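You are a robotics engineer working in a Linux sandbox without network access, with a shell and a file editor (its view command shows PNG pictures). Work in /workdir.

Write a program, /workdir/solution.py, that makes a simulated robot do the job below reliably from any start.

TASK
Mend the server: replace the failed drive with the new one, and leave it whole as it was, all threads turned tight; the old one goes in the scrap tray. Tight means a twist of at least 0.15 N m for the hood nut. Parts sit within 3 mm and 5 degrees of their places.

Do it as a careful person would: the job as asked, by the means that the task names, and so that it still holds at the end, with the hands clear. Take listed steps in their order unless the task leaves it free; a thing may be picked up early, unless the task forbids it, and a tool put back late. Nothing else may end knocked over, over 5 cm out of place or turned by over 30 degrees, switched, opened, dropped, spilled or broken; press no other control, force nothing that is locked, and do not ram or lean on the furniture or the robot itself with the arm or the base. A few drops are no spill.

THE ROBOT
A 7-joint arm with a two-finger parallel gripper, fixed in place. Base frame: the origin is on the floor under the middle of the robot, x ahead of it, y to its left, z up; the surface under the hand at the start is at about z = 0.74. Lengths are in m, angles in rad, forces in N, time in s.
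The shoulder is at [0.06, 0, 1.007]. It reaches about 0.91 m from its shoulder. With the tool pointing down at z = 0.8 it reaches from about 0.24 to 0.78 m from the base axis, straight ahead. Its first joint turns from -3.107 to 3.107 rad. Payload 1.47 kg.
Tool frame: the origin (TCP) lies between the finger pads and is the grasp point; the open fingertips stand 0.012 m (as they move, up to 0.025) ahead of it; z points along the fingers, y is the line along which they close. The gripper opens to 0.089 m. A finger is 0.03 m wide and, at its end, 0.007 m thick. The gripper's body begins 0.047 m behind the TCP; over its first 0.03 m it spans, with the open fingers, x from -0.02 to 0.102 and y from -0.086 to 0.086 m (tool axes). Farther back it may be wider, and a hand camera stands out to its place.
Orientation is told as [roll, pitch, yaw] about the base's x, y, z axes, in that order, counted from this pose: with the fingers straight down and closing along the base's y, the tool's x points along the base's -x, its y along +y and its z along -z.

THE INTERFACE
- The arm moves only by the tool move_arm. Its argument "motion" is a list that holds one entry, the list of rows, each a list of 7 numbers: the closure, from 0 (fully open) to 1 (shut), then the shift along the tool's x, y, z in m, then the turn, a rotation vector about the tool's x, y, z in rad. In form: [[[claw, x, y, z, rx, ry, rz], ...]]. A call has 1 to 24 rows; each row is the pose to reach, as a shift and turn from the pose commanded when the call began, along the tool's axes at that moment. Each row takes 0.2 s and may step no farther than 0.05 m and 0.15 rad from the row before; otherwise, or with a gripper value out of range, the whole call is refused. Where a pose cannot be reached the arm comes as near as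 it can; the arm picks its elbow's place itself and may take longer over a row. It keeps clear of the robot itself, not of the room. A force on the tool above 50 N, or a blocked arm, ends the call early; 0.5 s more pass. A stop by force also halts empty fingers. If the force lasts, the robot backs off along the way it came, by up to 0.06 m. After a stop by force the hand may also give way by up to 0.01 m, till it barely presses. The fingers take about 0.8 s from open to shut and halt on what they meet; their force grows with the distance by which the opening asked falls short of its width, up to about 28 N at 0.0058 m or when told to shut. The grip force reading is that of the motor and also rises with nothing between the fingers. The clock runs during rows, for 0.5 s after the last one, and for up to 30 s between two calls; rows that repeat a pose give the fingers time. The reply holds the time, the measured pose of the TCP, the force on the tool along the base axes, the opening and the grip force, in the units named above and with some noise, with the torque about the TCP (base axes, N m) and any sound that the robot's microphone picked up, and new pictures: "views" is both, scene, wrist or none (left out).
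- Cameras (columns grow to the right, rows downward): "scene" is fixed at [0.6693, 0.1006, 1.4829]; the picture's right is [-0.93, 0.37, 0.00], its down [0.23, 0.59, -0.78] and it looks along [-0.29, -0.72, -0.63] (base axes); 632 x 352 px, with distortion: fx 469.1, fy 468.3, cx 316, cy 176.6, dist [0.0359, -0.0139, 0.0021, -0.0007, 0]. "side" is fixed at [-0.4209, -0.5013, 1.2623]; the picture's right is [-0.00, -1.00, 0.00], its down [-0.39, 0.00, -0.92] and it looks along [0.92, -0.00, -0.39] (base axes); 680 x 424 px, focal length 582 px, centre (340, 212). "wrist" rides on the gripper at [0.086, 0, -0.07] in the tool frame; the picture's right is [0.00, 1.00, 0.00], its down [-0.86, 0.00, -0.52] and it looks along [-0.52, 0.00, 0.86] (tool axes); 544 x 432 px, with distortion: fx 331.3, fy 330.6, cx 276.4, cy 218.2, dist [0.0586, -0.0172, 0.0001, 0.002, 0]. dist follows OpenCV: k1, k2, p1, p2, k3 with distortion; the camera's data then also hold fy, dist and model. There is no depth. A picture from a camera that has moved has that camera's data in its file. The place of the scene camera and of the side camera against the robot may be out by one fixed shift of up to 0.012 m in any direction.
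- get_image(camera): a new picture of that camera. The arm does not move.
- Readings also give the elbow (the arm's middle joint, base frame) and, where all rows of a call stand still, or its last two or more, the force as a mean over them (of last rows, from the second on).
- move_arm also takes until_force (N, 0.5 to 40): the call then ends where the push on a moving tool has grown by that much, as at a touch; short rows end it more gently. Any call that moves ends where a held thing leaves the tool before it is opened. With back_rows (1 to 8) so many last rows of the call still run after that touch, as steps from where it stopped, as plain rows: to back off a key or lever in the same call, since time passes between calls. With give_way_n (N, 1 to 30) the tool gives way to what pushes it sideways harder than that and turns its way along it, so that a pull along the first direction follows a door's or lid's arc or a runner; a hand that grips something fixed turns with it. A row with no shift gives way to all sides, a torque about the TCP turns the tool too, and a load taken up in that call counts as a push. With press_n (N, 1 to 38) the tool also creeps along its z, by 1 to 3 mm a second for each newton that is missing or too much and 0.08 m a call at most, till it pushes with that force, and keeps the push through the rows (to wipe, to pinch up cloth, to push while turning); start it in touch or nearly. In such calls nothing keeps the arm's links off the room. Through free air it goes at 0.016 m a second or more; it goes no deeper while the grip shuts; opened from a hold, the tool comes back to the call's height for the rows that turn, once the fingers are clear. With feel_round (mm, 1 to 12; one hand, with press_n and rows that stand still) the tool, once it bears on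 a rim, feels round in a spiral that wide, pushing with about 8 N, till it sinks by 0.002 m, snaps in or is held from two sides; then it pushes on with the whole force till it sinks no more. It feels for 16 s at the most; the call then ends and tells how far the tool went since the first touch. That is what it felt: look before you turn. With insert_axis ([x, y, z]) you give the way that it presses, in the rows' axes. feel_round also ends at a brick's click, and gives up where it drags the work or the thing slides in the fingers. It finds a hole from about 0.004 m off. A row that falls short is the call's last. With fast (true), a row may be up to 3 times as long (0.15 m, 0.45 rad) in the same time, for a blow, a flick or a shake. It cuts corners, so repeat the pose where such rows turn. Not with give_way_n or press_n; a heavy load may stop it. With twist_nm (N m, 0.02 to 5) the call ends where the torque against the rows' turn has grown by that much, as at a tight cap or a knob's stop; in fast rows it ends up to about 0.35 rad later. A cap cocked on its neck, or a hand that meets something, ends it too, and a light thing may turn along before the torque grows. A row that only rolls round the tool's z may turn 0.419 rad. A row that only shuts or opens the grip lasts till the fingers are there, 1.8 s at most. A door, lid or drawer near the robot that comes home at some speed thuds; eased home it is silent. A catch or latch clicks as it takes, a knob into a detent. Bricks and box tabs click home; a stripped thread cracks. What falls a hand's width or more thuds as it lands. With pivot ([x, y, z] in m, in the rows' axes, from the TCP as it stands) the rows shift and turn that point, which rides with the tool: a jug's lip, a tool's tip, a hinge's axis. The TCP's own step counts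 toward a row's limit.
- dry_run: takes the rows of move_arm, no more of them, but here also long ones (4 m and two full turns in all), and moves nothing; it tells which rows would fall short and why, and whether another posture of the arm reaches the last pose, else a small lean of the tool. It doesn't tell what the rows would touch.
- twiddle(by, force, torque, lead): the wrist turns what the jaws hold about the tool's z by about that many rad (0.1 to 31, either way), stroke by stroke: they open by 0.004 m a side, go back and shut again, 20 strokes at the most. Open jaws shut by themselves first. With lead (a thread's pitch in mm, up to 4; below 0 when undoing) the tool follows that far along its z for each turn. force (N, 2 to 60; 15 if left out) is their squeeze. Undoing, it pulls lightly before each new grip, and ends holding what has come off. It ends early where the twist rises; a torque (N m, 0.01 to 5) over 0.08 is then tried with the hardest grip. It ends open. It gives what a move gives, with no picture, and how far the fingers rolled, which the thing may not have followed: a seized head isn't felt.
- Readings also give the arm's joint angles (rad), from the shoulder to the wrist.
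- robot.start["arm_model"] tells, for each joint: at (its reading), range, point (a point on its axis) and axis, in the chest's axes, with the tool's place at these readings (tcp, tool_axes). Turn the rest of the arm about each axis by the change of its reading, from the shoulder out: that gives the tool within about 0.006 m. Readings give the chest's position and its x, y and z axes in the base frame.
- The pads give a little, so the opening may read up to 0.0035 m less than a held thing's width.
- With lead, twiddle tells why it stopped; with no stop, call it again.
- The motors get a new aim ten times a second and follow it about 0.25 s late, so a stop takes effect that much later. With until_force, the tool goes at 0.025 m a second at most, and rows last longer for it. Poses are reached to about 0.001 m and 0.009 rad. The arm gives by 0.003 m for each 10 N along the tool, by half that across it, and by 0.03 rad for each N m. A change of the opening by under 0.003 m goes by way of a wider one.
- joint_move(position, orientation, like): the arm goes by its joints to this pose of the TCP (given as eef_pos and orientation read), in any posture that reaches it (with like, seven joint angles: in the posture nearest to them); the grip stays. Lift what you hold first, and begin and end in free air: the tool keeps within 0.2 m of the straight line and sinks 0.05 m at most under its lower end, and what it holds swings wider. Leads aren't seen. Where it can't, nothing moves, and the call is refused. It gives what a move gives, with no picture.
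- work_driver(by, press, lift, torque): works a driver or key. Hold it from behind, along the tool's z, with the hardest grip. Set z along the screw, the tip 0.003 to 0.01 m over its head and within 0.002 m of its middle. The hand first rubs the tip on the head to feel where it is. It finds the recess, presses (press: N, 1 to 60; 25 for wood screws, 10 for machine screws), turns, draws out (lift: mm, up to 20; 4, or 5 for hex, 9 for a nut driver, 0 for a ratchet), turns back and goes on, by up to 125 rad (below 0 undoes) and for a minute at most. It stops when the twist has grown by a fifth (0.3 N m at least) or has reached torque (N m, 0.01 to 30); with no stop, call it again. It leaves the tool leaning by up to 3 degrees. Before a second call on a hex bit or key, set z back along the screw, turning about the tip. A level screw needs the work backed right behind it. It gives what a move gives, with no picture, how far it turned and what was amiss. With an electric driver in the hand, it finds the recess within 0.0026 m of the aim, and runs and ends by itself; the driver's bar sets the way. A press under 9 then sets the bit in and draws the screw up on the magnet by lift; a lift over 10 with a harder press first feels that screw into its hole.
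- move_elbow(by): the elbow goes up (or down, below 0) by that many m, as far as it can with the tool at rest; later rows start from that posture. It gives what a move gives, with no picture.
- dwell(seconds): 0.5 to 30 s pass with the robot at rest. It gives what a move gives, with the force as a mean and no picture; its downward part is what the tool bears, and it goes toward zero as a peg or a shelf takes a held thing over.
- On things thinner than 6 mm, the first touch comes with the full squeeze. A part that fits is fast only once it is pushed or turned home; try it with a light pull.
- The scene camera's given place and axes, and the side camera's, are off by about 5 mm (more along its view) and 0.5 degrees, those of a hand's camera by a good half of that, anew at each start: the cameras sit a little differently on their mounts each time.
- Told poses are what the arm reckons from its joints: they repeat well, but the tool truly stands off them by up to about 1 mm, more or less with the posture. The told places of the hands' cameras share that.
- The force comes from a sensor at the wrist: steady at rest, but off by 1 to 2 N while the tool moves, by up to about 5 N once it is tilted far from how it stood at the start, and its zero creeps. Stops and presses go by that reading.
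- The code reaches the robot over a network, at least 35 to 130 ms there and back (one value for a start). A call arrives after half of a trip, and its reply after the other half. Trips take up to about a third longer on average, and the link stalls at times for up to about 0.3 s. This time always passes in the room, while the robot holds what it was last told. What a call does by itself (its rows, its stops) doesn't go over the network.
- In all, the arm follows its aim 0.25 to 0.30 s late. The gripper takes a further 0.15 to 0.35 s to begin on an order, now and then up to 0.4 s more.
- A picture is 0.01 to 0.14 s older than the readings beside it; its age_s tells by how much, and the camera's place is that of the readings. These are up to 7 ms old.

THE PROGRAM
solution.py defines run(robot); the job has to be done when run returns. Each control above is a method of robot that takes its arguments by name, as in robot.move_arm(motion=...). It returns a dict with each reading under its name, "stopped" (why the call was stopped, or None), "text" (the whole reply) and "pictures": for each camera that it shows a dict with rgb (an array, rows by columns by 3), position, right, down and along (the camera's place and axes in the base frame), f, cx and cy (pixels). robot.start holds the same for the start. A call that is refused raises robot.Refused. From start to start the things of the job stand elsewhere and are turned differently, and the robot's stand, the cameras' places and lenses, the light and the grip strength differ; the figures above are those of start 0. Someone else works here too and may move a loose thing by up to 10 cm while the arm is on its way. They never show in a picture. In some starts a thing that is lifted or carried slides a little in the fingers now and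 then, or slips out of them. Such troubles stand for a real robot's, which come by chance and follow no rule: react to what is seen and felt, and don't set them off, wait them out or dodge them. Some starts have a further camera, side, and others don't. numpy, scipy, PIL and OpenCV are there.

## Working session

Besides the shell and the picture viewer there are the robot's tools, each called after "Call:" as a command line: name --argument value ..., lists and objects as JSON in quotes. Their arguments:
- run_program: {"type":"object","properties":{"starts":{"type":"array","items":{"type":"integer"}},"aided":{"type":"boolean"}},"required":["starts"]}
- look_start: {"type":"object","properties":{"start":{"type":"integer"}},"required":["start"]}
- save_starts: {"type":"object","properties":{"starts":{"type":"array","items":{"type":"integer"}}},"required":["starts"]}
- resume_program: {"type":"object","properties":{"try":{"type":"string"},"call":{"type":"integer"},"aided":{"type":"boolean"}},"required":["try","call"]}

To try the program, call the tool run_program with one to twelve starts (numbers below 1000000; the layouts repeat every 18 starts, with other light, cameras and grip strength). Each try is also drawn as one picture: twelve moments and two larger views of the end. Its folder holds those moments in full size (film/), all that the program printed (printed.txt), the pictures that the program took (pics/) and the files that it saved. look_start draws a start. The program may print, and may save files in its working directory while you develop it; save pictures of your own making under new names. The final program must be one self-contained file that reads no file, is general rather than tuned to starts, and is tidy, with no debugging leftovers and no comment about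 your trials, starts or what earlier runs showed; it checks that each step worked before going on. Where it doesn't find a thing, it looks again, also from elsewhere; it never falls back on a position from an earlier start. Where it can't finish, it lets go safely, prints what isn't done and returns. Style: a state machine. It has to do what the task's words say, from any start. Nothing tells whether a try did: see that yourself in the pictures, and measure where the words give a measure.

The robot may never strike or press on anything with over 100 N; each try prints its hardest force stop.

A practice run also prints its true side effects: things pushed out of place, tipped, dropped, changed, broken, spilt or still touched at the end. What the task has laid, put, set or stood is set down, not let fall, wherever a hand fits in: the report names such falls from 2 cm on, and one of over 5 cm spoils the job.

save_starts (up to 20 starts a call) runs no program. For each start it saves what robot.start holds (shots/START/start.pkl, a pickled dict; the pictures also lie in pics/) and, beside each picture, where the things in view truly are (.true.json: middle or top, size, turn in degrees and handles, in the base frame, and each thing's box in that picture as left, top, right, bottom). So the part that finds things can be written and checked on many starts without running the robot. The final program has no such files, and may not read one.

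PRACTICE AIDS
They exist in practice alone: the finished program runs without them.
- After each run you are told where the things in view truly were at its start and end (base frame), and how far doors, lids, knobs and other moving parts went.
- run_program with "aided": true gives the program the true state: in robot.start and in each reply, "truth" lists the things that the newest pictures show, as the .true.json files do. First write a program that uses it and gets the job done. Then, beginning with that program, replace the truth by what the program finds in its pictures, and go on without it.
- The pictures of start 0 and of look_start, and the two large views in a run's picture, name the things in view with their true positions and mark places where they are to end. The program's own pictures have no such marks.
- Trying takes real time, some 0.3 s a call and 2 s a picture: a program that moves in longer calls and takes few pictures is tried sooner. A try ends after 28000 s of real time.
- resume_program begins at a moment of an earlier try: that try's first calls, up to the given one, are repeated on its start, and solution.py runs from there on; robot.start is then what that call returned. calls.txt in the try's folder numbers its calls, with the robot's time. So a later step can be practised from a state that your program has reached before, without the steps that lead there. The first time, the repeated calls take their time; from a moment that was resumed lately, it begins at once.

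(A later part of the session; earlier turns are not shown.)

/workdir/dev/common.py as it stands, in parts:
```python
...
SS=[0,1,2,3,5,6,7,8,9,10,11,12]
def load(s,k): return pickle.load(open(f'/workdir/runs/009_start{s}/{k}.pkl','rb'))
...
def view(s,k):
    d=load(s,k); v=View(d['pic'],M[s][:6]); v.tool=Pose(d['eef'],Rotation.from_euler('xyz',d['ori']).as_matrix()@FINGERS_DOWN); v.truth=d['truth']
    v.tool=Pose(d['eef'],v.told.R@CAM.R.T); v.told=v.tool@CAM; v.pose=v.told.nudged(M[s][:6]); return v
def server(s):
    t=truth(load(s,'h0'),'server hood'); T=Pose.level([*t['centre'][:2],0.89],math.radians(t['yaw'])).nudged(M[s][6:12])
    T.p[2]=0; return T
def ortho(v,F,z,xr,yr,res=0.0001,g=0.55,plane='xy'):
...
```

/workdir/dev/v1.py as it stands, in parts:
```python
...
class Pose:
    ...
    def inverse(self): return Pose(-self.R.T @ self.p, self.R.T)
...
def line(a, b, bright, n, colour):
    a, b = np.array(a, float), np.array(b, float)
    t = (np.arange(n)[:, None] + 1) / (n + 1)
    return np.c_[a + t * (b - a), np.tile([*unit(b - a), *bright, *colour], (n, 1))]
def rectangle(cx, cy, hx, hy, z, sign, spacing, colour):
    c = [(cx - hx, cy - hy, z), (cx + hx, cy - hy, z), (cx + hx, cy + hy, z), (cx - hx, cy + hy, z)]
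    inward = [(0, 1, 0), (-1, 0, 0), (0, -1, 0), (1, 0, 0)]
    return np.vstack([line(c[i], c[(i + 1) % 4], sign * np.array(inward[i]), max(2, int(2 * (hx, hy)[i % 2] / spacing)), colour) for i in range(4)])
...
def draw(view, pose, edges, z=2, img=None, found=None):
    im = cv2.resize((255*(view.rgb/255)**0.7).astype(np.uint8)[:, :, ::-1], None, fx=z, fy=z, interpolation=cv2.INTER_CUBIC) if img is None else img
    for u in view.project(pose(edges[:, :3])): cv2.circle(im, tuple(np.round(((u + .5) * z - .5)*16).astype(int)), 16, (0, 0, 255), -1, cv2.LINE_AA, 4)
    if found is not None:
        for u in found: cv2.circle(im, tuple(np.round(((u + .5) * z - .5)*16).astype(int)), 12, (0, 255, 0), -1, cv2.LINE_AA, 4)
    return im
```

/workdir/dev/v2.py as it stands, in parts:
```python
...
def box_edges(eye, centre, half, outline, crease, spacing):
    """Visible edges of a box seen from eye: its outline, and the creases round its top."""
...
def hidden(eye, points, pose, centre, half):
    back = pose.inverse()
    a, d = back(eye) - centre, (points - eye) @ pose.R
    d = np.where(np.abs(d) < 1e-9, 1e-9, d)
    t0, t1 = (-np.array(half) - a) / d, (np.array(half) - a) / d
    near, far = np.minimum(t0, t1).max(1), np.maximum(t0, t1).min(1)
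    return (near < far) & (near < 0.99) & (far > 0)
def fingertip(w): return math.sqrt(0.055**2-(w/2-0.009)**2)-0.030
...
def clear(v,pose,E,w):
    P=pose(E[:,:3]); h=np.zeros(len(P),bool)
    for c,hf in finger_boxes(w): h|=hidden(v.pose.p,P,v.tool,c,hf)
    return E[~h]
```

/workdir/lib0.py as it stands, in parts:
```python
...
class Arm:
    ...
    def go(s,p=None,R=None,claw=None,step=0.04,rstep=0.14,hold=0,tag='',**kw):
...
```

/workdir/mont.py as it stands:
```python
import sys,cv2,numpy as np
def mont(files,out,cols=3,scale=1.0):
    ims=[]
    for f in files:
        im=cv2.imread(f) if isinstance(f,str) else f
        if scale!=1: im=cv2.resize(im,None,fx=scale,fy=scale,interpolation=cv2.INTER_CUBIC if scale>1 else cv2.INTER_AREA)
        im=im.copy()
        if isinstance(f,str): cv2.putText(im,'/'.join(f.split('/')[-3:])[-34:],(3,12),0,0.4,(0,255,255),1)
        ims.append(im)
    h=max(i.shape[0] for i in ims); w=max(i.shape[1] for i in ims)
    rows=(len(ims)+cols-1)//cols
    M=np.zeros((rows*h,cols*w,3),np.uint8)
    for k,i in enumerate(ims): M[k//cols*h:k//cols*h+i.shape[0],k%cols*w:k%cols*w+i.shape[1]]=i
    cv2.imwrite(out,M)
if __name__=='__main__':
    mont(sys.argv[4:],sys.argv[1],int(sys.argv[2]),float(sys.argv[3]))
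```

```bash
cd /workdir && cat > dev/t9.py <<'E'
from bundle import *
def tab(eye,colour,hx=0.005,hy=0.02,ty=-0.0133):
    E=box_edges(eye,(0,(hy+ty)/2,-0.01),(hx,(hy-ty)/2,0.01),colour,None,0.00201)
    return np.vstack([E[E[:,1]>ty+1e-4],rectangle(0,(ty-hy)/2,hx,(hy+ty)/2,0,1,0.00151,BLUE)])
def body(eye,hx=.0085,hy=.038,top=-.02,bot=-.12):
    E=box_edges(eye,(0,0,(top+bot)/2),(hx,hy,(top-bot)/2),-RED,BLUE,0.00301)
    E=np.vstack([E,line((-hx,hy,top),(hx,hy,top),(0,-1,0),8,BLUE)]) 
    return E[~hidden(eye,E[:,:3],Pose([0,0,0]),(0,0,-.01),(.0055,.0205,.0105))]
ims=[]
for s in SS:
    F=server(s); G=F@Pose([.17,.04,.872]); o=[]
    for k in ['t0','d0','d1','d2']:
        v=view(s,k); E=clear(v,G,tab(G.inverse()(v.pose.p),GREEN-RED),{'d2':.01,'t0':.089}.get(k,.0267))
        P,q=fit(v,G,E,[.003,.003,.0005,0,0,.05],(6,3,2)); o.append('%s %s %.2f'%(k,(G.inverse()@P).vec[[0,1,2,5]].round(1),q))
        if s in (11,2) and k=='d1': ims.append(draw(v,P,E,4,found=fit.last[1])[500:1500,800:1400])
    held=v.tool.inverse()@P
    for k in ['d3','d4','d5']:
        if s==0 and k!='d3': continue
        v=view(s,k); G=v.tool@held; e=G.inverse()(v.pose.p); E=clear(v,G,np.vstack([tab(e,GREEN-RED),body(e)]),.01)
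        P,q=fit(v,G,E,[.001,.003,.006,.05,.01,.01],(12,6,3,2)); D=G.inverse()@P; o.append('%s %s foot%s %.2f'%(k,D.vec.round(1),((D([0,0,-.124]))[:2]*1e3).round(1),q))
        if s in (11,2,0) and k in('d3',) or s==11 and k=='d5': ims.append(draw(v,P,E,4,found=fit.last[1])[500:1500,800:1400])
    print(s,*o)
mont(ims,'tmp/m1.png',3)
E
python dev/t9.py
```

```text
0 t0 [ 1.  -1.5 -0.3  0.6] 0.95 d0 [-0.   0.4 -0.1  0.3] 0.82 d1 [ 0.4 -0.1 -0.5  0.1] 0.86 d2 [ 1.  -0.4 -0.5  1.7] 0.53 d3 [ 0.3  0.5 -4.8 -0.3  0.1 -0.7] foot[ 0.1 -0.1] 0.66
1 t0 [ 0.1 -0.3 -0.3  0.6] 0.94 d0 [ 0.2  0.2 -0.2  0.1] 0.96 d1 [ 0.2  0.  -0.5  0.1] 1.00 d2 [-1.   0.3 -0.5 -2.6] 0.71 d3 [ 0.3 -0.   0.  -0.1  0.1  1.3] foot[ 0.1 -0.1] 0.86 d4 [ 0.  -1.   1.3  5.3 -0.7  0.2] foot[ 1.4 10.4] 0.39 d5 [ 0.1 -1.8 -5.5  6.4 -0.4  0.2] foot[ 1.  12.1] 0.42
2 t0 [ 0.2 -1.6 -0.2  0.5] 0.95 d0 [ 0.9 -0.8  0.   0. ] 0.81 d1 [ 0.1  0.  -0.2  0.2] 0.84 d2 [ 0.  -0.1 -0.5 -0.2] 0.61 d3 [ 0.1 -0.2 -0.5 -0.1 -0.2  0.2] foot[ 0.5 -0.4] 0.94 d4 [-0.  -1.2 -6.6  3.9 -0.1 -0.1] foot[0.1 7.3] 0.46 d5 [-0.   0.  -5.8 -0.5 -0.5  0.1] foot[ 1.  -1.1] 0.39
3 t0 [-0.1  0.3 -0.2  0.6] 1.00 d0 [-0.   0.3 -0.1  0.1] 0.95 d1 [-0.1 -0.2 -0.4 -0.1] 1.00 d2 [-0.8 -0.2 -0.3  1.9] 0.74 d3 [-0.2  0.1  0.5  0.2 -0.6 -1. ] foot[1.1 0.5] 0.85 d4 [ 0.   0.1 -2.1  1.7  0.8  0.2] foot[-1.7  3.8] 0.45 d5 [-0.   0.1 -1.7  2.1  1.1  0.1] foot[-2.4  4.5] 0.42
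5 t0 [ 0.4 -0.3 -0.3  0.8] 0.95 d0 [ 0.8 -0.2 -0.2  0.1] 0.99 d1 [ 0.1  0.2 -0.4  0. ] 0.96 d2 [ 0.8  0.1 -0.7 -0.6] 0.78 d3 [ 0.1 -0.  -0.2 -0.   0.2  0.2] foot[-0.4 -0.1] 0.94 d4 [ 0.  -1.3 -5.2  4.1 -0.6 -0.2] foot[1.3 7.5] 0.54 d5 [ 0.1 -0.8 -5.   2.   0.1  0. ] foot[-0.2  3.5] 0.65
6 t0 [ 0.4 -0.2 -0.3  0.4] 0.97 d0 [-0.  -0.2 -0.2 -0. ] 0.96 d1 [-0.  -0.  -0.4  0. ] 0.97 d2 [ 0.4 -0.1 -0.5  0.8] 0.74 d3 [-0.   0.   0.3 -0.  -0.  -0.5] foot[0. 0.] 0.94 d4 [-0.1 -0.  -5.4  0.1  0.  -0.1] foot[-0.2  0.3] 0.54 d5 [-0.  -0.5 -5.9  1.9 -0.  -0. ] foot[0.1 3.6] 0.61
7 t0 [-0.5 -0.6 -0.3  0.5] 0.97 d0 [ 0.4 -0.7 -0.2  0.1] 0.92 d1 [ 0.4 -0.7 -0.3 -0. ] 0.99 d2 [ 0.2 -0.8 -0.4 -0.3] 0.90 d3 [0.  0.4 0.8 0.  0.  0.1] foot[-0.1  0.5] 0.90 d4 [-0.1  0.3 -4.3  0.1  0.2  0.3] foot[-0.6  0.5] 0.45 d5 [ 0.1 -0.4 -6.3  2.  -0.3  0.1] foot[0.6 3.8] 0.55
8 t0 [ 0.4 -0.8 -0.3  0.2] 0.92 d0 [ 0.2 -0.8 -0.2 -0.1] 0.86 d1 [ 0.2 -0.7 -0.6  0.1] 0.96 d2 [-0.3 -0.6 -0.5  0.1] 0.81 d3 [-0.   0.3  0.5 -0.2 -0.2  0.1] foot[ 0.4 -0.2] 0.62 d4 [ 0.5  5.   3.8 -0.8 -0.3 -0.1] foot[1.1 3.2] 0.64 d5 [-0.6  5.   4.  -0.7  0.4  0. ] foot[-1.4  3.5] 0.62
9 t0 [-0.1 -0.4 -0.2  0.5] 0.98 d0 [ 0.4 -0.3 -0.   0.2] 0.91 d1 [-0.  -0.3 -0.3 -0.1] 0.96 d2 [ 0.5 -0.6 -0.5 -0.3] 0.98 d3 [ 0.   0.3  0.2  0.   0.3 -0.1] foot[-0.6  0.4] 0.92 d4 [ 0.1  0.2  2.1  4.  -0.5 -0.1] foot[1.1 8.9] 0.31 d5 [-0.1  1.6  1.8 -1.3  0.9  0.1] foot[-2.  -1.1] 0.27
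10 t0 [ 0.4 -0.2 -0.2  0.3] 1.00 d0 [ 0.2  0.2 -0.1  0.1] 0.96 d1 [ 0.  -0.4 -0.4 -0.1] 0.95 d2 [ 0.7 -0.2 -0.6 -0.3] 0.88 d3 [0.1 0.1 0.4 0.1 0.2 0.2] foot[-0.4  0.3] 0.89 d4 [-0.1  0.8  1.5 -0.   0.1  0.1] foot[-0.3  0.7] 0.34 d5 [ 0.1 -0.4 -6.9  1.6 -0.   0.3] foot[0.1 3.1] 0.67
11 t0 [-0.2  1.2 -0.2  0.6] 1.00 d0 [-0.3  0.8 -0.2  0. ] 1.00 d1 [-0.3  0.8 -0.5  0.1] 0.99 d2 [-1.   0.8 -0.4  0.7] 0.80 d3 [-0.1  0.3  0.8  0.  -0.3 -0.5] foot[0.5 0.4] 0.89 d4 [ 0.1  0.1 -4.2 -0.1  0.4  0.1] foot[-0.9 -0.1] 0.51 d5 [ 0.1 -0.4 -4.7  1.6 -0.2  0.2] foot[0.6 3.1] 0.57
12 t0 [-0.3 -0.  -0.2  0.5] 1.00 d0 [-0.1  0.6 -0.1  0. ] 0.91 d1 [ 0.1  0.3 -0.5  0.1] 0.93 d2 [-0.7 -0.2 -0.4 -0.2] 0.66 d3 [-0.   0.1  0.1  0.3 -0.1 -0.1] foot[0.2 0.9] 0.96 d4 [-0.2 -0.8 -0.1  4.5 -0.6  0. ] foot[1.1 9. ] 0.43 d5 [-0.1 -0.8 -5.9  2.6  0.1  0. ] foot[-0.3  4.8] 0.59
```

View /workdir/tmp/m1.png

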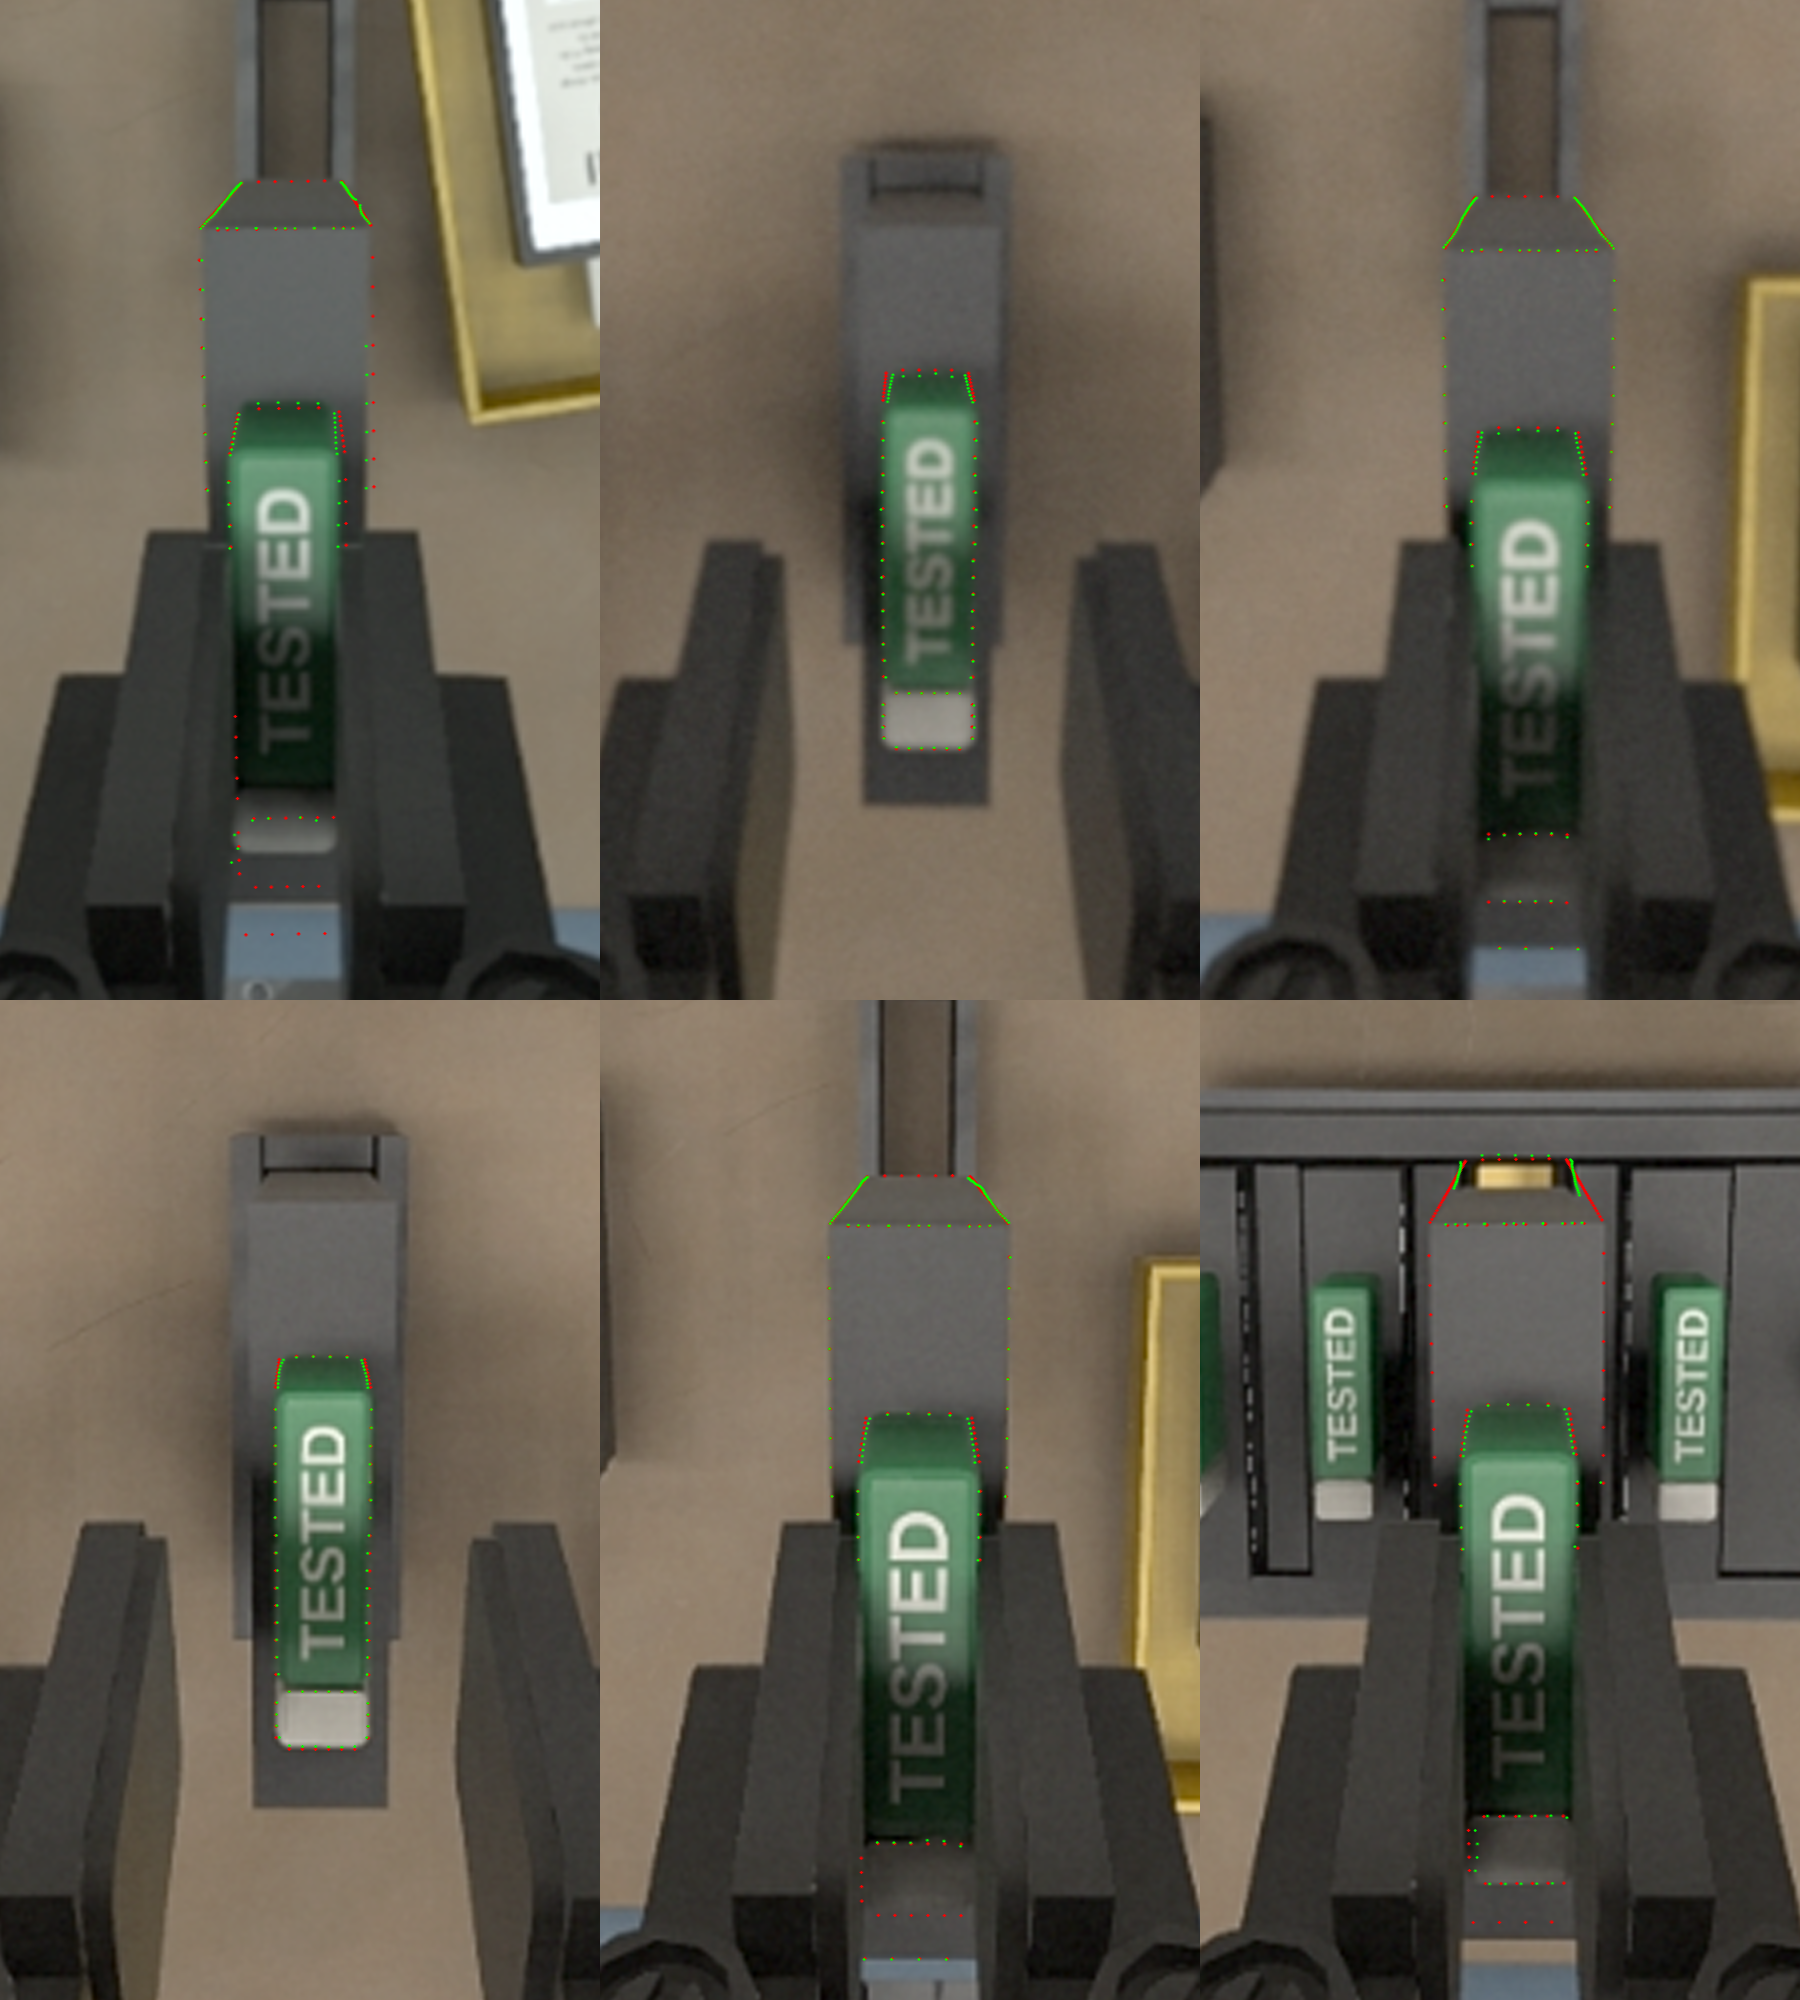

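```bash
cd /workdir && for s in 1 2 3 5 6 8; do echo == $s; grep -A8 "^enter" runs/009_start$s/printed.txt | cut -c1-210 | head -7; done; grep -h "heard" runs/009_start*/printed.txt | sed -E 's/^([a-z ]*[a-z])? ?[0-9].*heard/\1 heard/' | cut -c1-40 | sort | uniq -c; cat > dev/t10.py <<'E'
from common import *
for s in SS[1:]:
    print(s,[[ (t['centre'][2],t['tilt']) for t in load(s,k)['truth'] if t['name']=='drive'] for k in ['d6','d7']])
E
python dev/t10.py; grep -h "^tw\|nut on" runs/009_start3/printed.txt runs/009_start5/printed.txt | cut -c1-260
```

```text
== 1
enter 306.1 [0.4361, -0.5062, 0.9762] [-0.007, 0.354, 2.352] F [1.5, -0.5, -1.8] M [-0.13, -0.15, -0.03] w 0.01 28.2 
down 309.8 [0.4364, -0.5057, 0.9024] [-0.009, 0.351, 2.354] F [2.1, 1.2, -0.7] M [-0.04, -0.14, -0.01] w 0.01 28.8 
push 312.6 [0.4368, -0.5057, 0.9003] [-0.007, 0.351, 2.354] F [1.0, 0.8, 0.6] M [-0.01, -0.08, 0.04] w 0.01 28.2 heard: snap; stopped in row 11: the force on the tool changed by as much as was asked; the comman
open 315.2 [0.4368, -0.5045, 0.899] [-0.007, 0.351, 2.354] F [0.5, 0.79, 0.65] M [-0.01, -0.02, 0.01] w 0.0175 0.0 heard: pop
 317.4 [0.4363, -0.5045, 0.9742] [-0.007, 0.351, 2.354] F [-0.1, -0.1, 0.0] M [0.0, 0.0, 0.0] w 0.0175 0.0 
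 320.7 [0.5903, -0.3343, 0.9778] [0.002, 0.007, 0.787] F [-0.1, -0.2, 0.2] M [0.04, -0.01, 0.0] w 0.0355 0.0 
 322.1 [0.5905, -0.335, 0.8961] [0.002, 0.003, 0.791] F [0.0, -0.6, 0.1] M [0.08, 0.0, 0.0] w 0.0355 0.0 
== 2
enter 293.2 [0.2938, -0.4337, 0.9757] [-0.002, 0.356, 2.354] F [0.1, -0.5, -1.1] M [0.11, 0.05, 0.02] w 0.01 27.9 
down 296.9 [0.2938, -0.4335, 0.9028] [-0.002, 0.358, 2.354] F [2.1, 0.8, 0.3] M [0.04, -0.04, -0.03] w 0.01 27.7 
push 298.7 [0.2945, -0.4332, 0.9011] [-0.002, 0.356, 2.356] F [0.1, 0.2, 1.1] M [0.08, -0.04, 0.09] w 0.01 27.6 heard: snap; stopped in row 6: the force on the tool changed by as much as was asked; the commande
open 301.2 [0.2935, -0.4331, 0.9012] [-0.002, 0.356, 2.356] F [0.27, -0.45, 0.8] M [0.13, 0.05, 0.02] w 0.0176 0.1 heard: pop
 303.4 [0.2936, -0.4341, 0.9741] [-0.003, 0.358, 2.354] F [-0.1, -0.7, 0.9] M [0.12, 0.0, 0.02] w 0.0176 0.0 
 306.5 [0.4483, -0.2634, 0.9801] [-0.002, 0.0, 0.789] F [0.1, -0.5, 0.0] M [0.07, 0.01, -0.01] w 0.0356 0.1 
 307.8 [0.4474, -0.2637, 0.8963] [0.005, 0.002, 0.782] F [0.3, 0.0, -0.7] M [0.0, 0.04, 0.0] w 0.0356 0.1 
== 3
enter 294.8 [0.4377, -0.5035, 0.995] [0.002, 0.349, 2.356] F [0.1, 0.5, -1.7] M [-0.02, 0.01, 0.0] w 0.01 28.2 stopped in row 5: the force on the tool changed by as much as was asked; the commanded pose now lie
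down 299.3 [0.4366, -0.504, 0.9073] [0.003, 0.351, 2.356] F [-0.6, 0.5, -2.1] M [-0.12, -0.05, 0.0] w 0.01 28.0 stopped in row 19: the force on the tool changed by as much as was asked; the commanded pose now l
push 303.0 [0.436, -0.504, 0.8991] [0.002, 0.355, 2.355] F [-2.4, 1.4, -0.2] M [-0.14, -0.08, -0.01] w 0.01 28.1 heard: snap; stopped in row 16: the force on the tool changed by as much as was asked; the comman
open 304.7 [0.4369, -0.5047, 0.8992] [0.002, 0.355, 2.355] F [-0.72, 0.88, 0.12] M [-0.03, 0.02, -0.01] w 0.0175 0.0 
 306.9 [0.4384, -0.5048, 0.9747] [0.002, 0.355, 2.356] F [-0.1, 0.2, -0.2] M [-0.04, -0.02, -0.01] w 0.0175 0.0 
 310.0 [0.5909, -0.3357, 0.9792] [0.007, 0.003, 0.787] F [-0.1, 0.1, 0.0] M [-0.02, -0.01, 0.0] w 0.0356 0.1 
 311.2 [0.5903, -0.3352, 0.8973] [0.007, 0.0, 0.793] F [0.1, 0.5, 0.7] M [-0.06, 0.02, 0.0] w 0.0356 0.0 
== 5
enter 291.7 [0.4365, -0.5052, 0.9755] [0.002, 0.349, 2.352] F [0.0, -0.3, -1.9] M [-0.07, -0.1, 0.01] w 0.0101 27.9 
down 295.3 [0.4367, -0.5052, 0.9014] [0.002, 0.349, 2.352] F [0.0, 0.6, -1.9] M [-0.14, -0.07, -0.04] w 0.0101 28.3 
push 298.2 [0.4365, -0.5047, 0.8988] [0.0, 0.351, 2.353] F [-0.4, 1.1, 0.5] M [-0.21, -0.15, -0.03] w 0.0101 27.6 heard: snap; stopped in row 12: the force on the tool changed by as much as was asked; the comma
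open 300.1 [0.4365, -0.5047, 0.8988] [0.0, 0.351, 2.353] F [-0.42, 0.62, 0.2] M [-0.05, -0.03, -0.01] w 0.0176 0.0 heard: pop, pop
 302.4 [0.4358, -0.5044, 0.9745] [0.0, 0.351, 2.353] F [-0.3, 0.4, -0.3] M [-0.07, -0.05, -0.02] w 0.0176 0.1 
 305.4 [0.589, -0.3353, 0.98] [0.0, 0.003, 0.783] F [0.2, 0.5, 0.8] M [-0.08, 0.03, -0.01] w 0.0356 0.1 
 306.9 [0.5889, -0.3348, 0.8965] [0.004, 0.002, 0.787] F [0.0, 0.5, 0.1] M [-0.07, 0.0, -0.01] w 0.0356 0.0 
== 6
enter 293.9 [0.4723, -0.4711, 0.9751] [0.0, 0.351, 2.353] F [0.1, -1.1, -2.0] M [-0.02, -0.12, 0.06] w 0.0101 27.2 
down 297.5 [0.4723, -0.4705, 0.9014] [-0.003, 0.353, 2.355] F [1.8, 0.7, -0.7] M [0.04, -0.14, 0.1] w 0.0101 27.8 
push 300.3 [0.4724, -0.47, 0.9003] [-0.003, 0.353, 2.355] F [0.6, 0.8, -0.2] M [-0.03, -0.19, 0.15] w 0.0101 27.9 heard: snap; stopped in row 11: the force on the tool changed by as much as was asked; the comma
open 301.9 [0.4718, -0.4714, 0.9001] [0.005, 0.349, 2.358] F [0.09, 0.6, 0.15] M [0.04, -0.02, 0.03] w 0.0175 0.1 heard: pop, pop
 304.1 [0.4711, -0.4704, 0.9743] [0.005, 0.349, 2.358] F [-0.4, -0.4, -0.1] M [0.04, -0.06, 0.04] w 0.0175 0.1 
 307.2 [0.6242, -0.3014, 0.9785] [0.002, 0.005, 0.78] F [-0.3, -0.1, -0.2] M [0.0, -0.04, 0.0] w 0.0357 0.2 
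 308.5 [0.6262, -0.3007, 0.8963] [0.002, 0.004, 0.784] F [0.0, -0.1, 0.2] M [-0.01, -0.01, -0.02] w 0.0357 0.0 
== 8
enter 290.7 [0.4371, -0.4342, 0.9744] [0.005, 0.349, 2.36] F [0.7, -0.2, -2.4] M [-0.09, -0.05, -0.02] w 0.01 27.7 
down 294.4 [0.4366, -0.4338, 0.9005] [0.005, 0.353, 2.36] F [0.8, -1.2, -3.2] M [-0.25, -0.09, -0.09] w 0.01 28.1 
push 297.2 [0.4365, -0.4343, 0.8984] [0.004, 0.351, 2.358] F [-0.4, 0.3, -0.1] M [-0.06, -0.17, -0.07] w 0.01 28.0 heard: snap; stopped in row 11: the force on the tool changed by as much as was asked; the comm
open 298.9 [0.4365, -0.4343, 0.8984] [0.004, 0.351, 2.358] F [0.03, 0.19, -0.43] M [-0.03, -0.02, -0.01] w 0.0176 0.0 heard: pop, pop
 301.1 [0.4358, -0.4331, 0.9742] [0.004, 0.351, 2.358] F [0.2, 0.5, -0.3] M [-0.07, 0.02, -0.04] w 0.0176 0.1 
 304.2 [0.5903, -0.2636, 0.9799] [0.0, 0.002, 0.782] F [-0.6, 0.3, -0.5] M [-0.02, -0.08, 0.01] w 0.0356 0.1 
 305.6 [0.5884, -0.264, 0.897] [0.005, 0.0, 0.784] F [-0.6, 0.0, -0.4] M [0.02, -0.08, -0.01] w 0.0356 0.0 
      9  heard: pop
      1  heard: pop; stopped in row 5: the held 
      1 down heard: snap; stopped in row 15: the
      3 grip old heard: pop
      2 open heard: pop
      3 open heard: pop, pop
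      1 push heard: snap
      2 push heard: snap; stopped in row 10: the
      3 push heard: snap; stopped in row 11: the
      1 push heard: snap; stopped in row 12: the
      1 push heard: snap; stopped in row 16: the
      1 push heard: snap; stopped in row 6: the 
      1 push heard: snap; stopped in row 9: the 
      1 tw heard: thud, thud; fingers rolled: 3.
1 [[(0.822, 0), (0.822, 0), (0.822, 0), (0.822, 0)], [(0.822, 0), (0.822, 0), (0.822, 0), (0.822, 0)]]
2 [[(0.822, 0), (0.822, 0), (0.822, 0), (0.822, 0)], [(0.822, 0), (0.822, 0), (0.822, 0), (0.822, 0)]]
3 [[(0.822, 0), (0.822, 0), (0.822, 0), (0.822, 0)], [(0.822, 0), (0.822, 0), (0.822, 0), (0.822, 0)]]
5 [[(0.822, 0), (0.822, 0), (0.822, 0), (0.822, 0)], [(0.822, 0), (0.822, 0), (0.822, 0), (0.822, 0)]]
6 [[(0.822, 0), (0.822, 0), (0.822, 0), (0.822, 0)], [(0.822, 0), (0.822, 0), (0.822, 0), (0.822, 0)]]
7 [[(0.822, 0), (0.822, 0), (0.822, 0), (0.822, 0)], [(0.822, 0), (0.822, 0), (0.822, 0), (0.822, 0)]]
8 [[(0.822, 0), (0.822, 0), (0.822, 0), (0.822, 0)], [(0.822, 0), (0.822, 0), (0.822, 0), (0.822, 0)]]
9 [[(0.822, 0), (0.822, 0), (0.822, 0), (0.822, 0)], [(0.822, 0), (0.822, 0), (0.822, 0), (0.822, 0)]]
10 [[(0.822, 0), (0.822, 0), (0.822, 0), (0.822, 0)], [(0.822, 0), (0.822, 0), (0.822, 0), (0.822, 0)]]
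11 [[(0.822, 0), (0.822, 0), (0.822, 0), (0.822, 0)], [(0.822, 0), (0.822, 0), (0.822, 0), (0.822, 0)]]
12 [[(0.822, 0), (0.822, 0), (0.822, 0), (0.822, 0)], [(0.822, 0), (0.822, 0), (0.822, 0), (0.822, 0)]]
tw 84.3 [0.3988, -0.5547, 0.9193] [-0.002, -0.004, -1.302] F [-0.15, 0.13, -0.21] M [-0.01, -0.03, -0.01] w 0.0381 0.1 fingers rolled: -15.184; strokes: 6
tw 146.2 [0.3988, -0.5547, 0.9219] [0.007, 0.002, -1.302] F [0.24, 0.31, -0.25] M [-0.03, 0.03, 0.0] w 0.0381 0.0 fingers rolled: -12.566; strokes: 5
tw 206.5 [0.3989, -0.5544, 0.9285] [0.0, 0.011, -1.295] F [0.3, 0.0, -0.3] M [0.0, 0.06, 0.0] w 0.0251 27.6 fingers rolled: -12.566; strokes: 5; stopped: it has come off its thread and is still held
nut on 346.6 [0.3988, -0.5545, 0.9218] [0.0, 0.003, 2.356] F [-0.1, -0.1, 0.5] M [-0.06, 0.06, 0.0] w 0.0251 28.1 stopped in row 11: the force on the tool changed by as much as was asked; the commanded pose now lies on the row's line, as far along as the tool 
tw 410.4 [0.3989, -0.5544, 0.9188] [-0.01, -0.011, -0.962] F [-0.15, 0.47, 0.06] M [-0.09, -0.04, 0.01] w 0.0381 0.0 fingers rolled: 19.024; strokes: 7
tw 471.3 [0.3986, -0.5541, 0.9172] [-0.005, 0.005, -0.969] F [-0.28, 0.46, 0.04] M [-0.04, -0.02, 0.01] w 0.0381 0.1 fingers rolled: 15.708; strokes: 6
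tw 505.2 [0.3991, -0.5542, 0.9166] [0.007, 0.001, 1.675] F [-0.31, 0.43, -0.18] M [-0.04, -0.05, 0.01] w 0.0375 0.1 fingers rolled: 3.194; strokes: 4; stopped: the twist at the wrist rose to the torque asked for
tw 83.9 [0.3986, -0.5542, 0.9189] [0.0, -0.007, -1.309] F [0.15, 0.42, -0.36] M [-0.05, 0.0, -0.01] w 0.038 0.1 fingers rolled: -15.184; strokes: 6
tw 158.8 [0.3985, -0.5548, 0.9211] [0.013, -0.005, -1.311] F [-0.21, 0.27, -0.02] M [-0.05, -0.05, 0.01] w 0.038 0.0 fingers rolled: -15.708; strokes: 6
tw 203.6 [0.3983, -0.554, 0.9275] [0.007, 0.001, -1.303] F [-0.3, 0.2, -0.3] M [-0.03, -0.03, 0.0] w 0.0252 27.7 fingers rolled: -9.425; strokes: 4; stopped: it has come off its thread and is still held
nut on 342.6 [0.398, -0.5542, 0.9274] [-0.004, -0.002, 2.358] F [-0.4, 1.0, 0.2] M [-0.07, -0.01, -0.01] w 0.0252 28.5 stopped in row 8: the force on the tool changed by as much as was asked; the commanded pose now lies on the row's line, as far along as the t
tw 407.3 [0.3991, -0.555, 0.9261] [-0.004, -0.012, -0.967] F [0.0, 0.63, 0.12] M [-0.09, 0.0, -0.01] w 0.0383 0.0 fingers rolled: 19.024; strokes: 7
tw 469.4 [0.3986, -0.5543, 0.9239] [-0.014, -0.014, -0.974] F [-0.12, 0.87, -0.23] M [-0.12, -0.02, 0.0] w 0.0383 0.1 fingers rolled: 15.708; strokes: 6
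tw 515.4 [0.3985, -0.5541, 0.9228] [0.007, 0.025, 2.469] F [-0.36, 0.85, -0.07] M [-0.14, -0.05, 0.0] w 0.038 0.1 fingers rolled: 6.754; strokes: 5; stopped: the twist at the wrist rose to the torque asked for
```

```bash
cd /workdir && grep -n "29[0-9]\.\|30[0-3]\." runs/009_start5/calls.txt; cp solution.py dev/aided009.py; cat lib0.py > solution.py; cat >> solution.py <<'E'
def run(robot):
    a=Arm(robot); Z=np.array([0,0,1.]); a.claw=0.8
    p=a.p.copy()
    def z(): print([t['centre'][2] for t in robot.get_image(camera='wrist')['truth'] if t['name']=='drive'])
    z()
    def pull():
        a.go(claw=1,hold=2,tag='grip')
        for i in range(7): a.go(a.p+Z*0.0007,hold=3,tag='up')
    pull()
    for i in range(3): a.go(a.p-Z*0.002,hold=3,tag='dn')
    for i in range(3): a.go(a.p-Z*0.0007,hold=3,tag='dn')
    a.go(claw=0.8,hold=3,tag='open')
    a.go(p,hold=2)
    pull()
E
```

```text
78:78 291.7 s move_arm
79:79 295.3 s move_arm
80:80 298.2 s move_arm
81:81 298.3 s get_image
82:82 300.1 s move_arm
83:83 302.4 s move_arm
84:84 302.4 s get_image
```

Call:
resume_program --try "009_start5" --call 82 --aided true

```text
start 5: the program ran to its end; ended at 335 s after 25 calls; force stops 0; side effects: server drive is still touched; picture: runs/010_start5/film.png
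truly, at the start (base frame, m): server hood middle [0.441, -0.512, 0.879], turned -135.0 degrees; drive middle [0.349, -0.661, 0.81], turned -135.0 degrees; hood nut middle [0.399, -0.554, 0.899], turned -135.0 degrees; scrap tray top [0.187, -0.668, 0.752], turned -45.0 degrees
truly, at the end (base frame, m): server hood middle [0.587, -0.338, 0.779], turned -135.0 degrees; drive middle [0.484, -0.47, 0.822], turned -135.0 degrees; drive middle [0.463, -0.49, 0.822], turned -135.0 degrees; drive middle [0.442, -0.51, 0.827], turned -135.0 degrees; drive middle [0.422, -0.531, 0.822], turned -135.0 degrees; hood nut middle [0.455, -0.313, 0.757], turned -133.0 degrees; failed drive middle [0.192, -0.671, 0.76], turned 155.0 degrees; scrap tray top [0.187, -0.668, 0.752], turned -45.0 degrees; server middle [0.441, -0.512, 0.825], turned -135.0 degrees; brown work board middle [0.427, -0.498, 0.761], turned -135.0 degrees; leaflet middle [0.709, -0.684, 0.873], turned -125.0 degrees; scrap tray middle [0.187, -0.668, 0.762], turned -45.0 degrees
0.26, -0.12, -1.83] M [-0.07, -0.04, -0.02] w 0.0101 27.8 
up 306.2 [0.4364, -0.505, 0.8989] [0.0, 0.35, 2.353] F [-0.53, 0.08, -4.69] M [-0.08, -0.05, -0.02] w 0.0101 28.3 
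up 307.7 [0.4364, -0.505, 0.8989] [0.0, 0.35, 2.353] F [-1.07, 0.72, -5.68] M [-0.07, -0.03, -0.02] w 0.0101 27.7 
up 309.1 [0.4365, -0.5045, 0.9017] [0.0, 0.35, 2.353] F [-0.15, 0.49, -1.77] M [-0.09, 0.0, -0.03] w 0.0101 27.7 heard: pop
up 310.5 [0.4362, -0.5047, 0.9021] [0.0, 0.35, 2.353] F [0.53, 0.09, -2.04] M [-0.04, 0.03, -0.03] w 0.0101 28.0 
up 311.9 [0.4364, -0.5048, 0.9027] [0.0, 0.35, 2.353] F [-0.01, 0.39, -1.94] M [-0.04, 0.02, -0.02] w 0.0101 28.5 
dn 313.3 [0.4365, -0.5048, 0.901] [0.0, 0.35, 2.353] F [-0.31, 0.23, -1.85] M [-0.01, -0.04, 0.0] w 0.0101 27.6 
dn 314.7 [0.4359, -0.5049, 0.9] [0.0, 0.352, 2.355] F [0.78, 0.56, -0.52] M [-0.08, -0.02, 0.01] w 0.0101 28.0 
dn 316.1 [0.436, -0.505, 0.8997] [0.0, 0.352, 2.353] F [0.05, 1.62, 2.74] M [-0.02, -0.02, 0.02] w 0.0101 27.7 
dn 317.5 [0.4364, -0.5049, 0.8987] [0.002, 0.35, 2.353] F [1.45, -0.81, 2.71] M [0.01, 0.05, 0.01] w 0.0101 27.8 heard: snap
dn 318.9 [0.4364, -0.5049, 0.8987] [0.002, 0.35, 2.353] F [1.53, -0.81, 2.61] M [-0.01, 0.05, 0.0] w 0.0101 27.6 
dn 320.3 [0.4364, -0.5049, 0.8987] [0.002, 0.35, 2.353] F [-0.42, 2.41, 4.65] M [-0.02, 0.07, 0.01] w 0.0101 28.1 
open 322.8 [0.4365, -0.5049, 0.8988] [0.002, 0.35, 2.353] F [0.13, 0.54, 0.16] M [-0.06, 0.02, -0.03] w 0.0176 0.0 
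 324.0 [0.4365, -0.5049, 0.8987] [0.002, 0.35, 2.353] F [-0.04, 0.42, 0.05] M [-0.06, 0.01, -0.03] w 0.0176 0.0 
grip 325.6 [0.4364, -0.5049, 0.8987] [0.002, 0.35, 2.353] F [-0.06, 0.46, -0.05] M [-0.07, -0.02, -0.02] w 0.0101 27.8 
up 327.0 [0.4364, -0.5049, 0.8987] [0.002, 0.35, 2.353] F [-0.15, 0.45, -0.12] M [-0.08, -0.02, -0.01] w 0.0101 27.6 
up 328.4 [0.4364, -0.5049, 0.8987] [0.0, 0.35, 2.353] F [2.15, -0.64, -2.17] M [-0.08, -0.03, -0.05] w 0.0101 27.6 
up 329.8 [0.4364, -0.5049, 0.8987] [0.0, 0.35, 2.353] F [2.69, -1.28, -3.69] M [-0.1, -0.05, -0.03] w 0.0101 27.6 
up 331.2 [0.436, -0.5047, 0.9008] [0.0, 0.35, 2.353] F [1.07, -0.85, -2.08] M [-0.06, -0.06, 0.0] w 0.0101 28.1 heard: pop
up 332.6 [0.4361, -0.505, 0.9021] [0.002, 0.35, 2.353] F [-0.27, 0.07, -2.16] M [-0.01, -0.03, 0.0] w 0.0101 28.0 
up 334.0 [0.4362, -0.505, 0.902] [0.002, 0.35, 2.353] F [-0.38, 0.19, -2.05] M [-0.01, -0.03, -0.01] w 0.0101 28.2 
up 335.4 [0.436, -0.5048, 0.9033] [0.002, 0.35, 2.353] F [-0.13, 0.25, -2.01] M [-0.05, 0.0, -0.03] w 0.0101 27.8
```

```bash
cd /workdir && cat > dev/t11.py <<'E'
from bundle import *
ims=[]
for s in [11,8]:
  for k,w in [('n0',.04),('h0',.089),('n2',.025)]:
    v=view(s,k); F=v.tool@Pose([0,0,fingertip(w)])
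    ims.append(ortho(v,F,0.015,(w/2-.004,w/2+.016),(-.02,.005),0.00004,plane='yz'))
mont(ims,'tmp/m1.png',3)
E
python dev/t11.py
```

```text
(no output)
```

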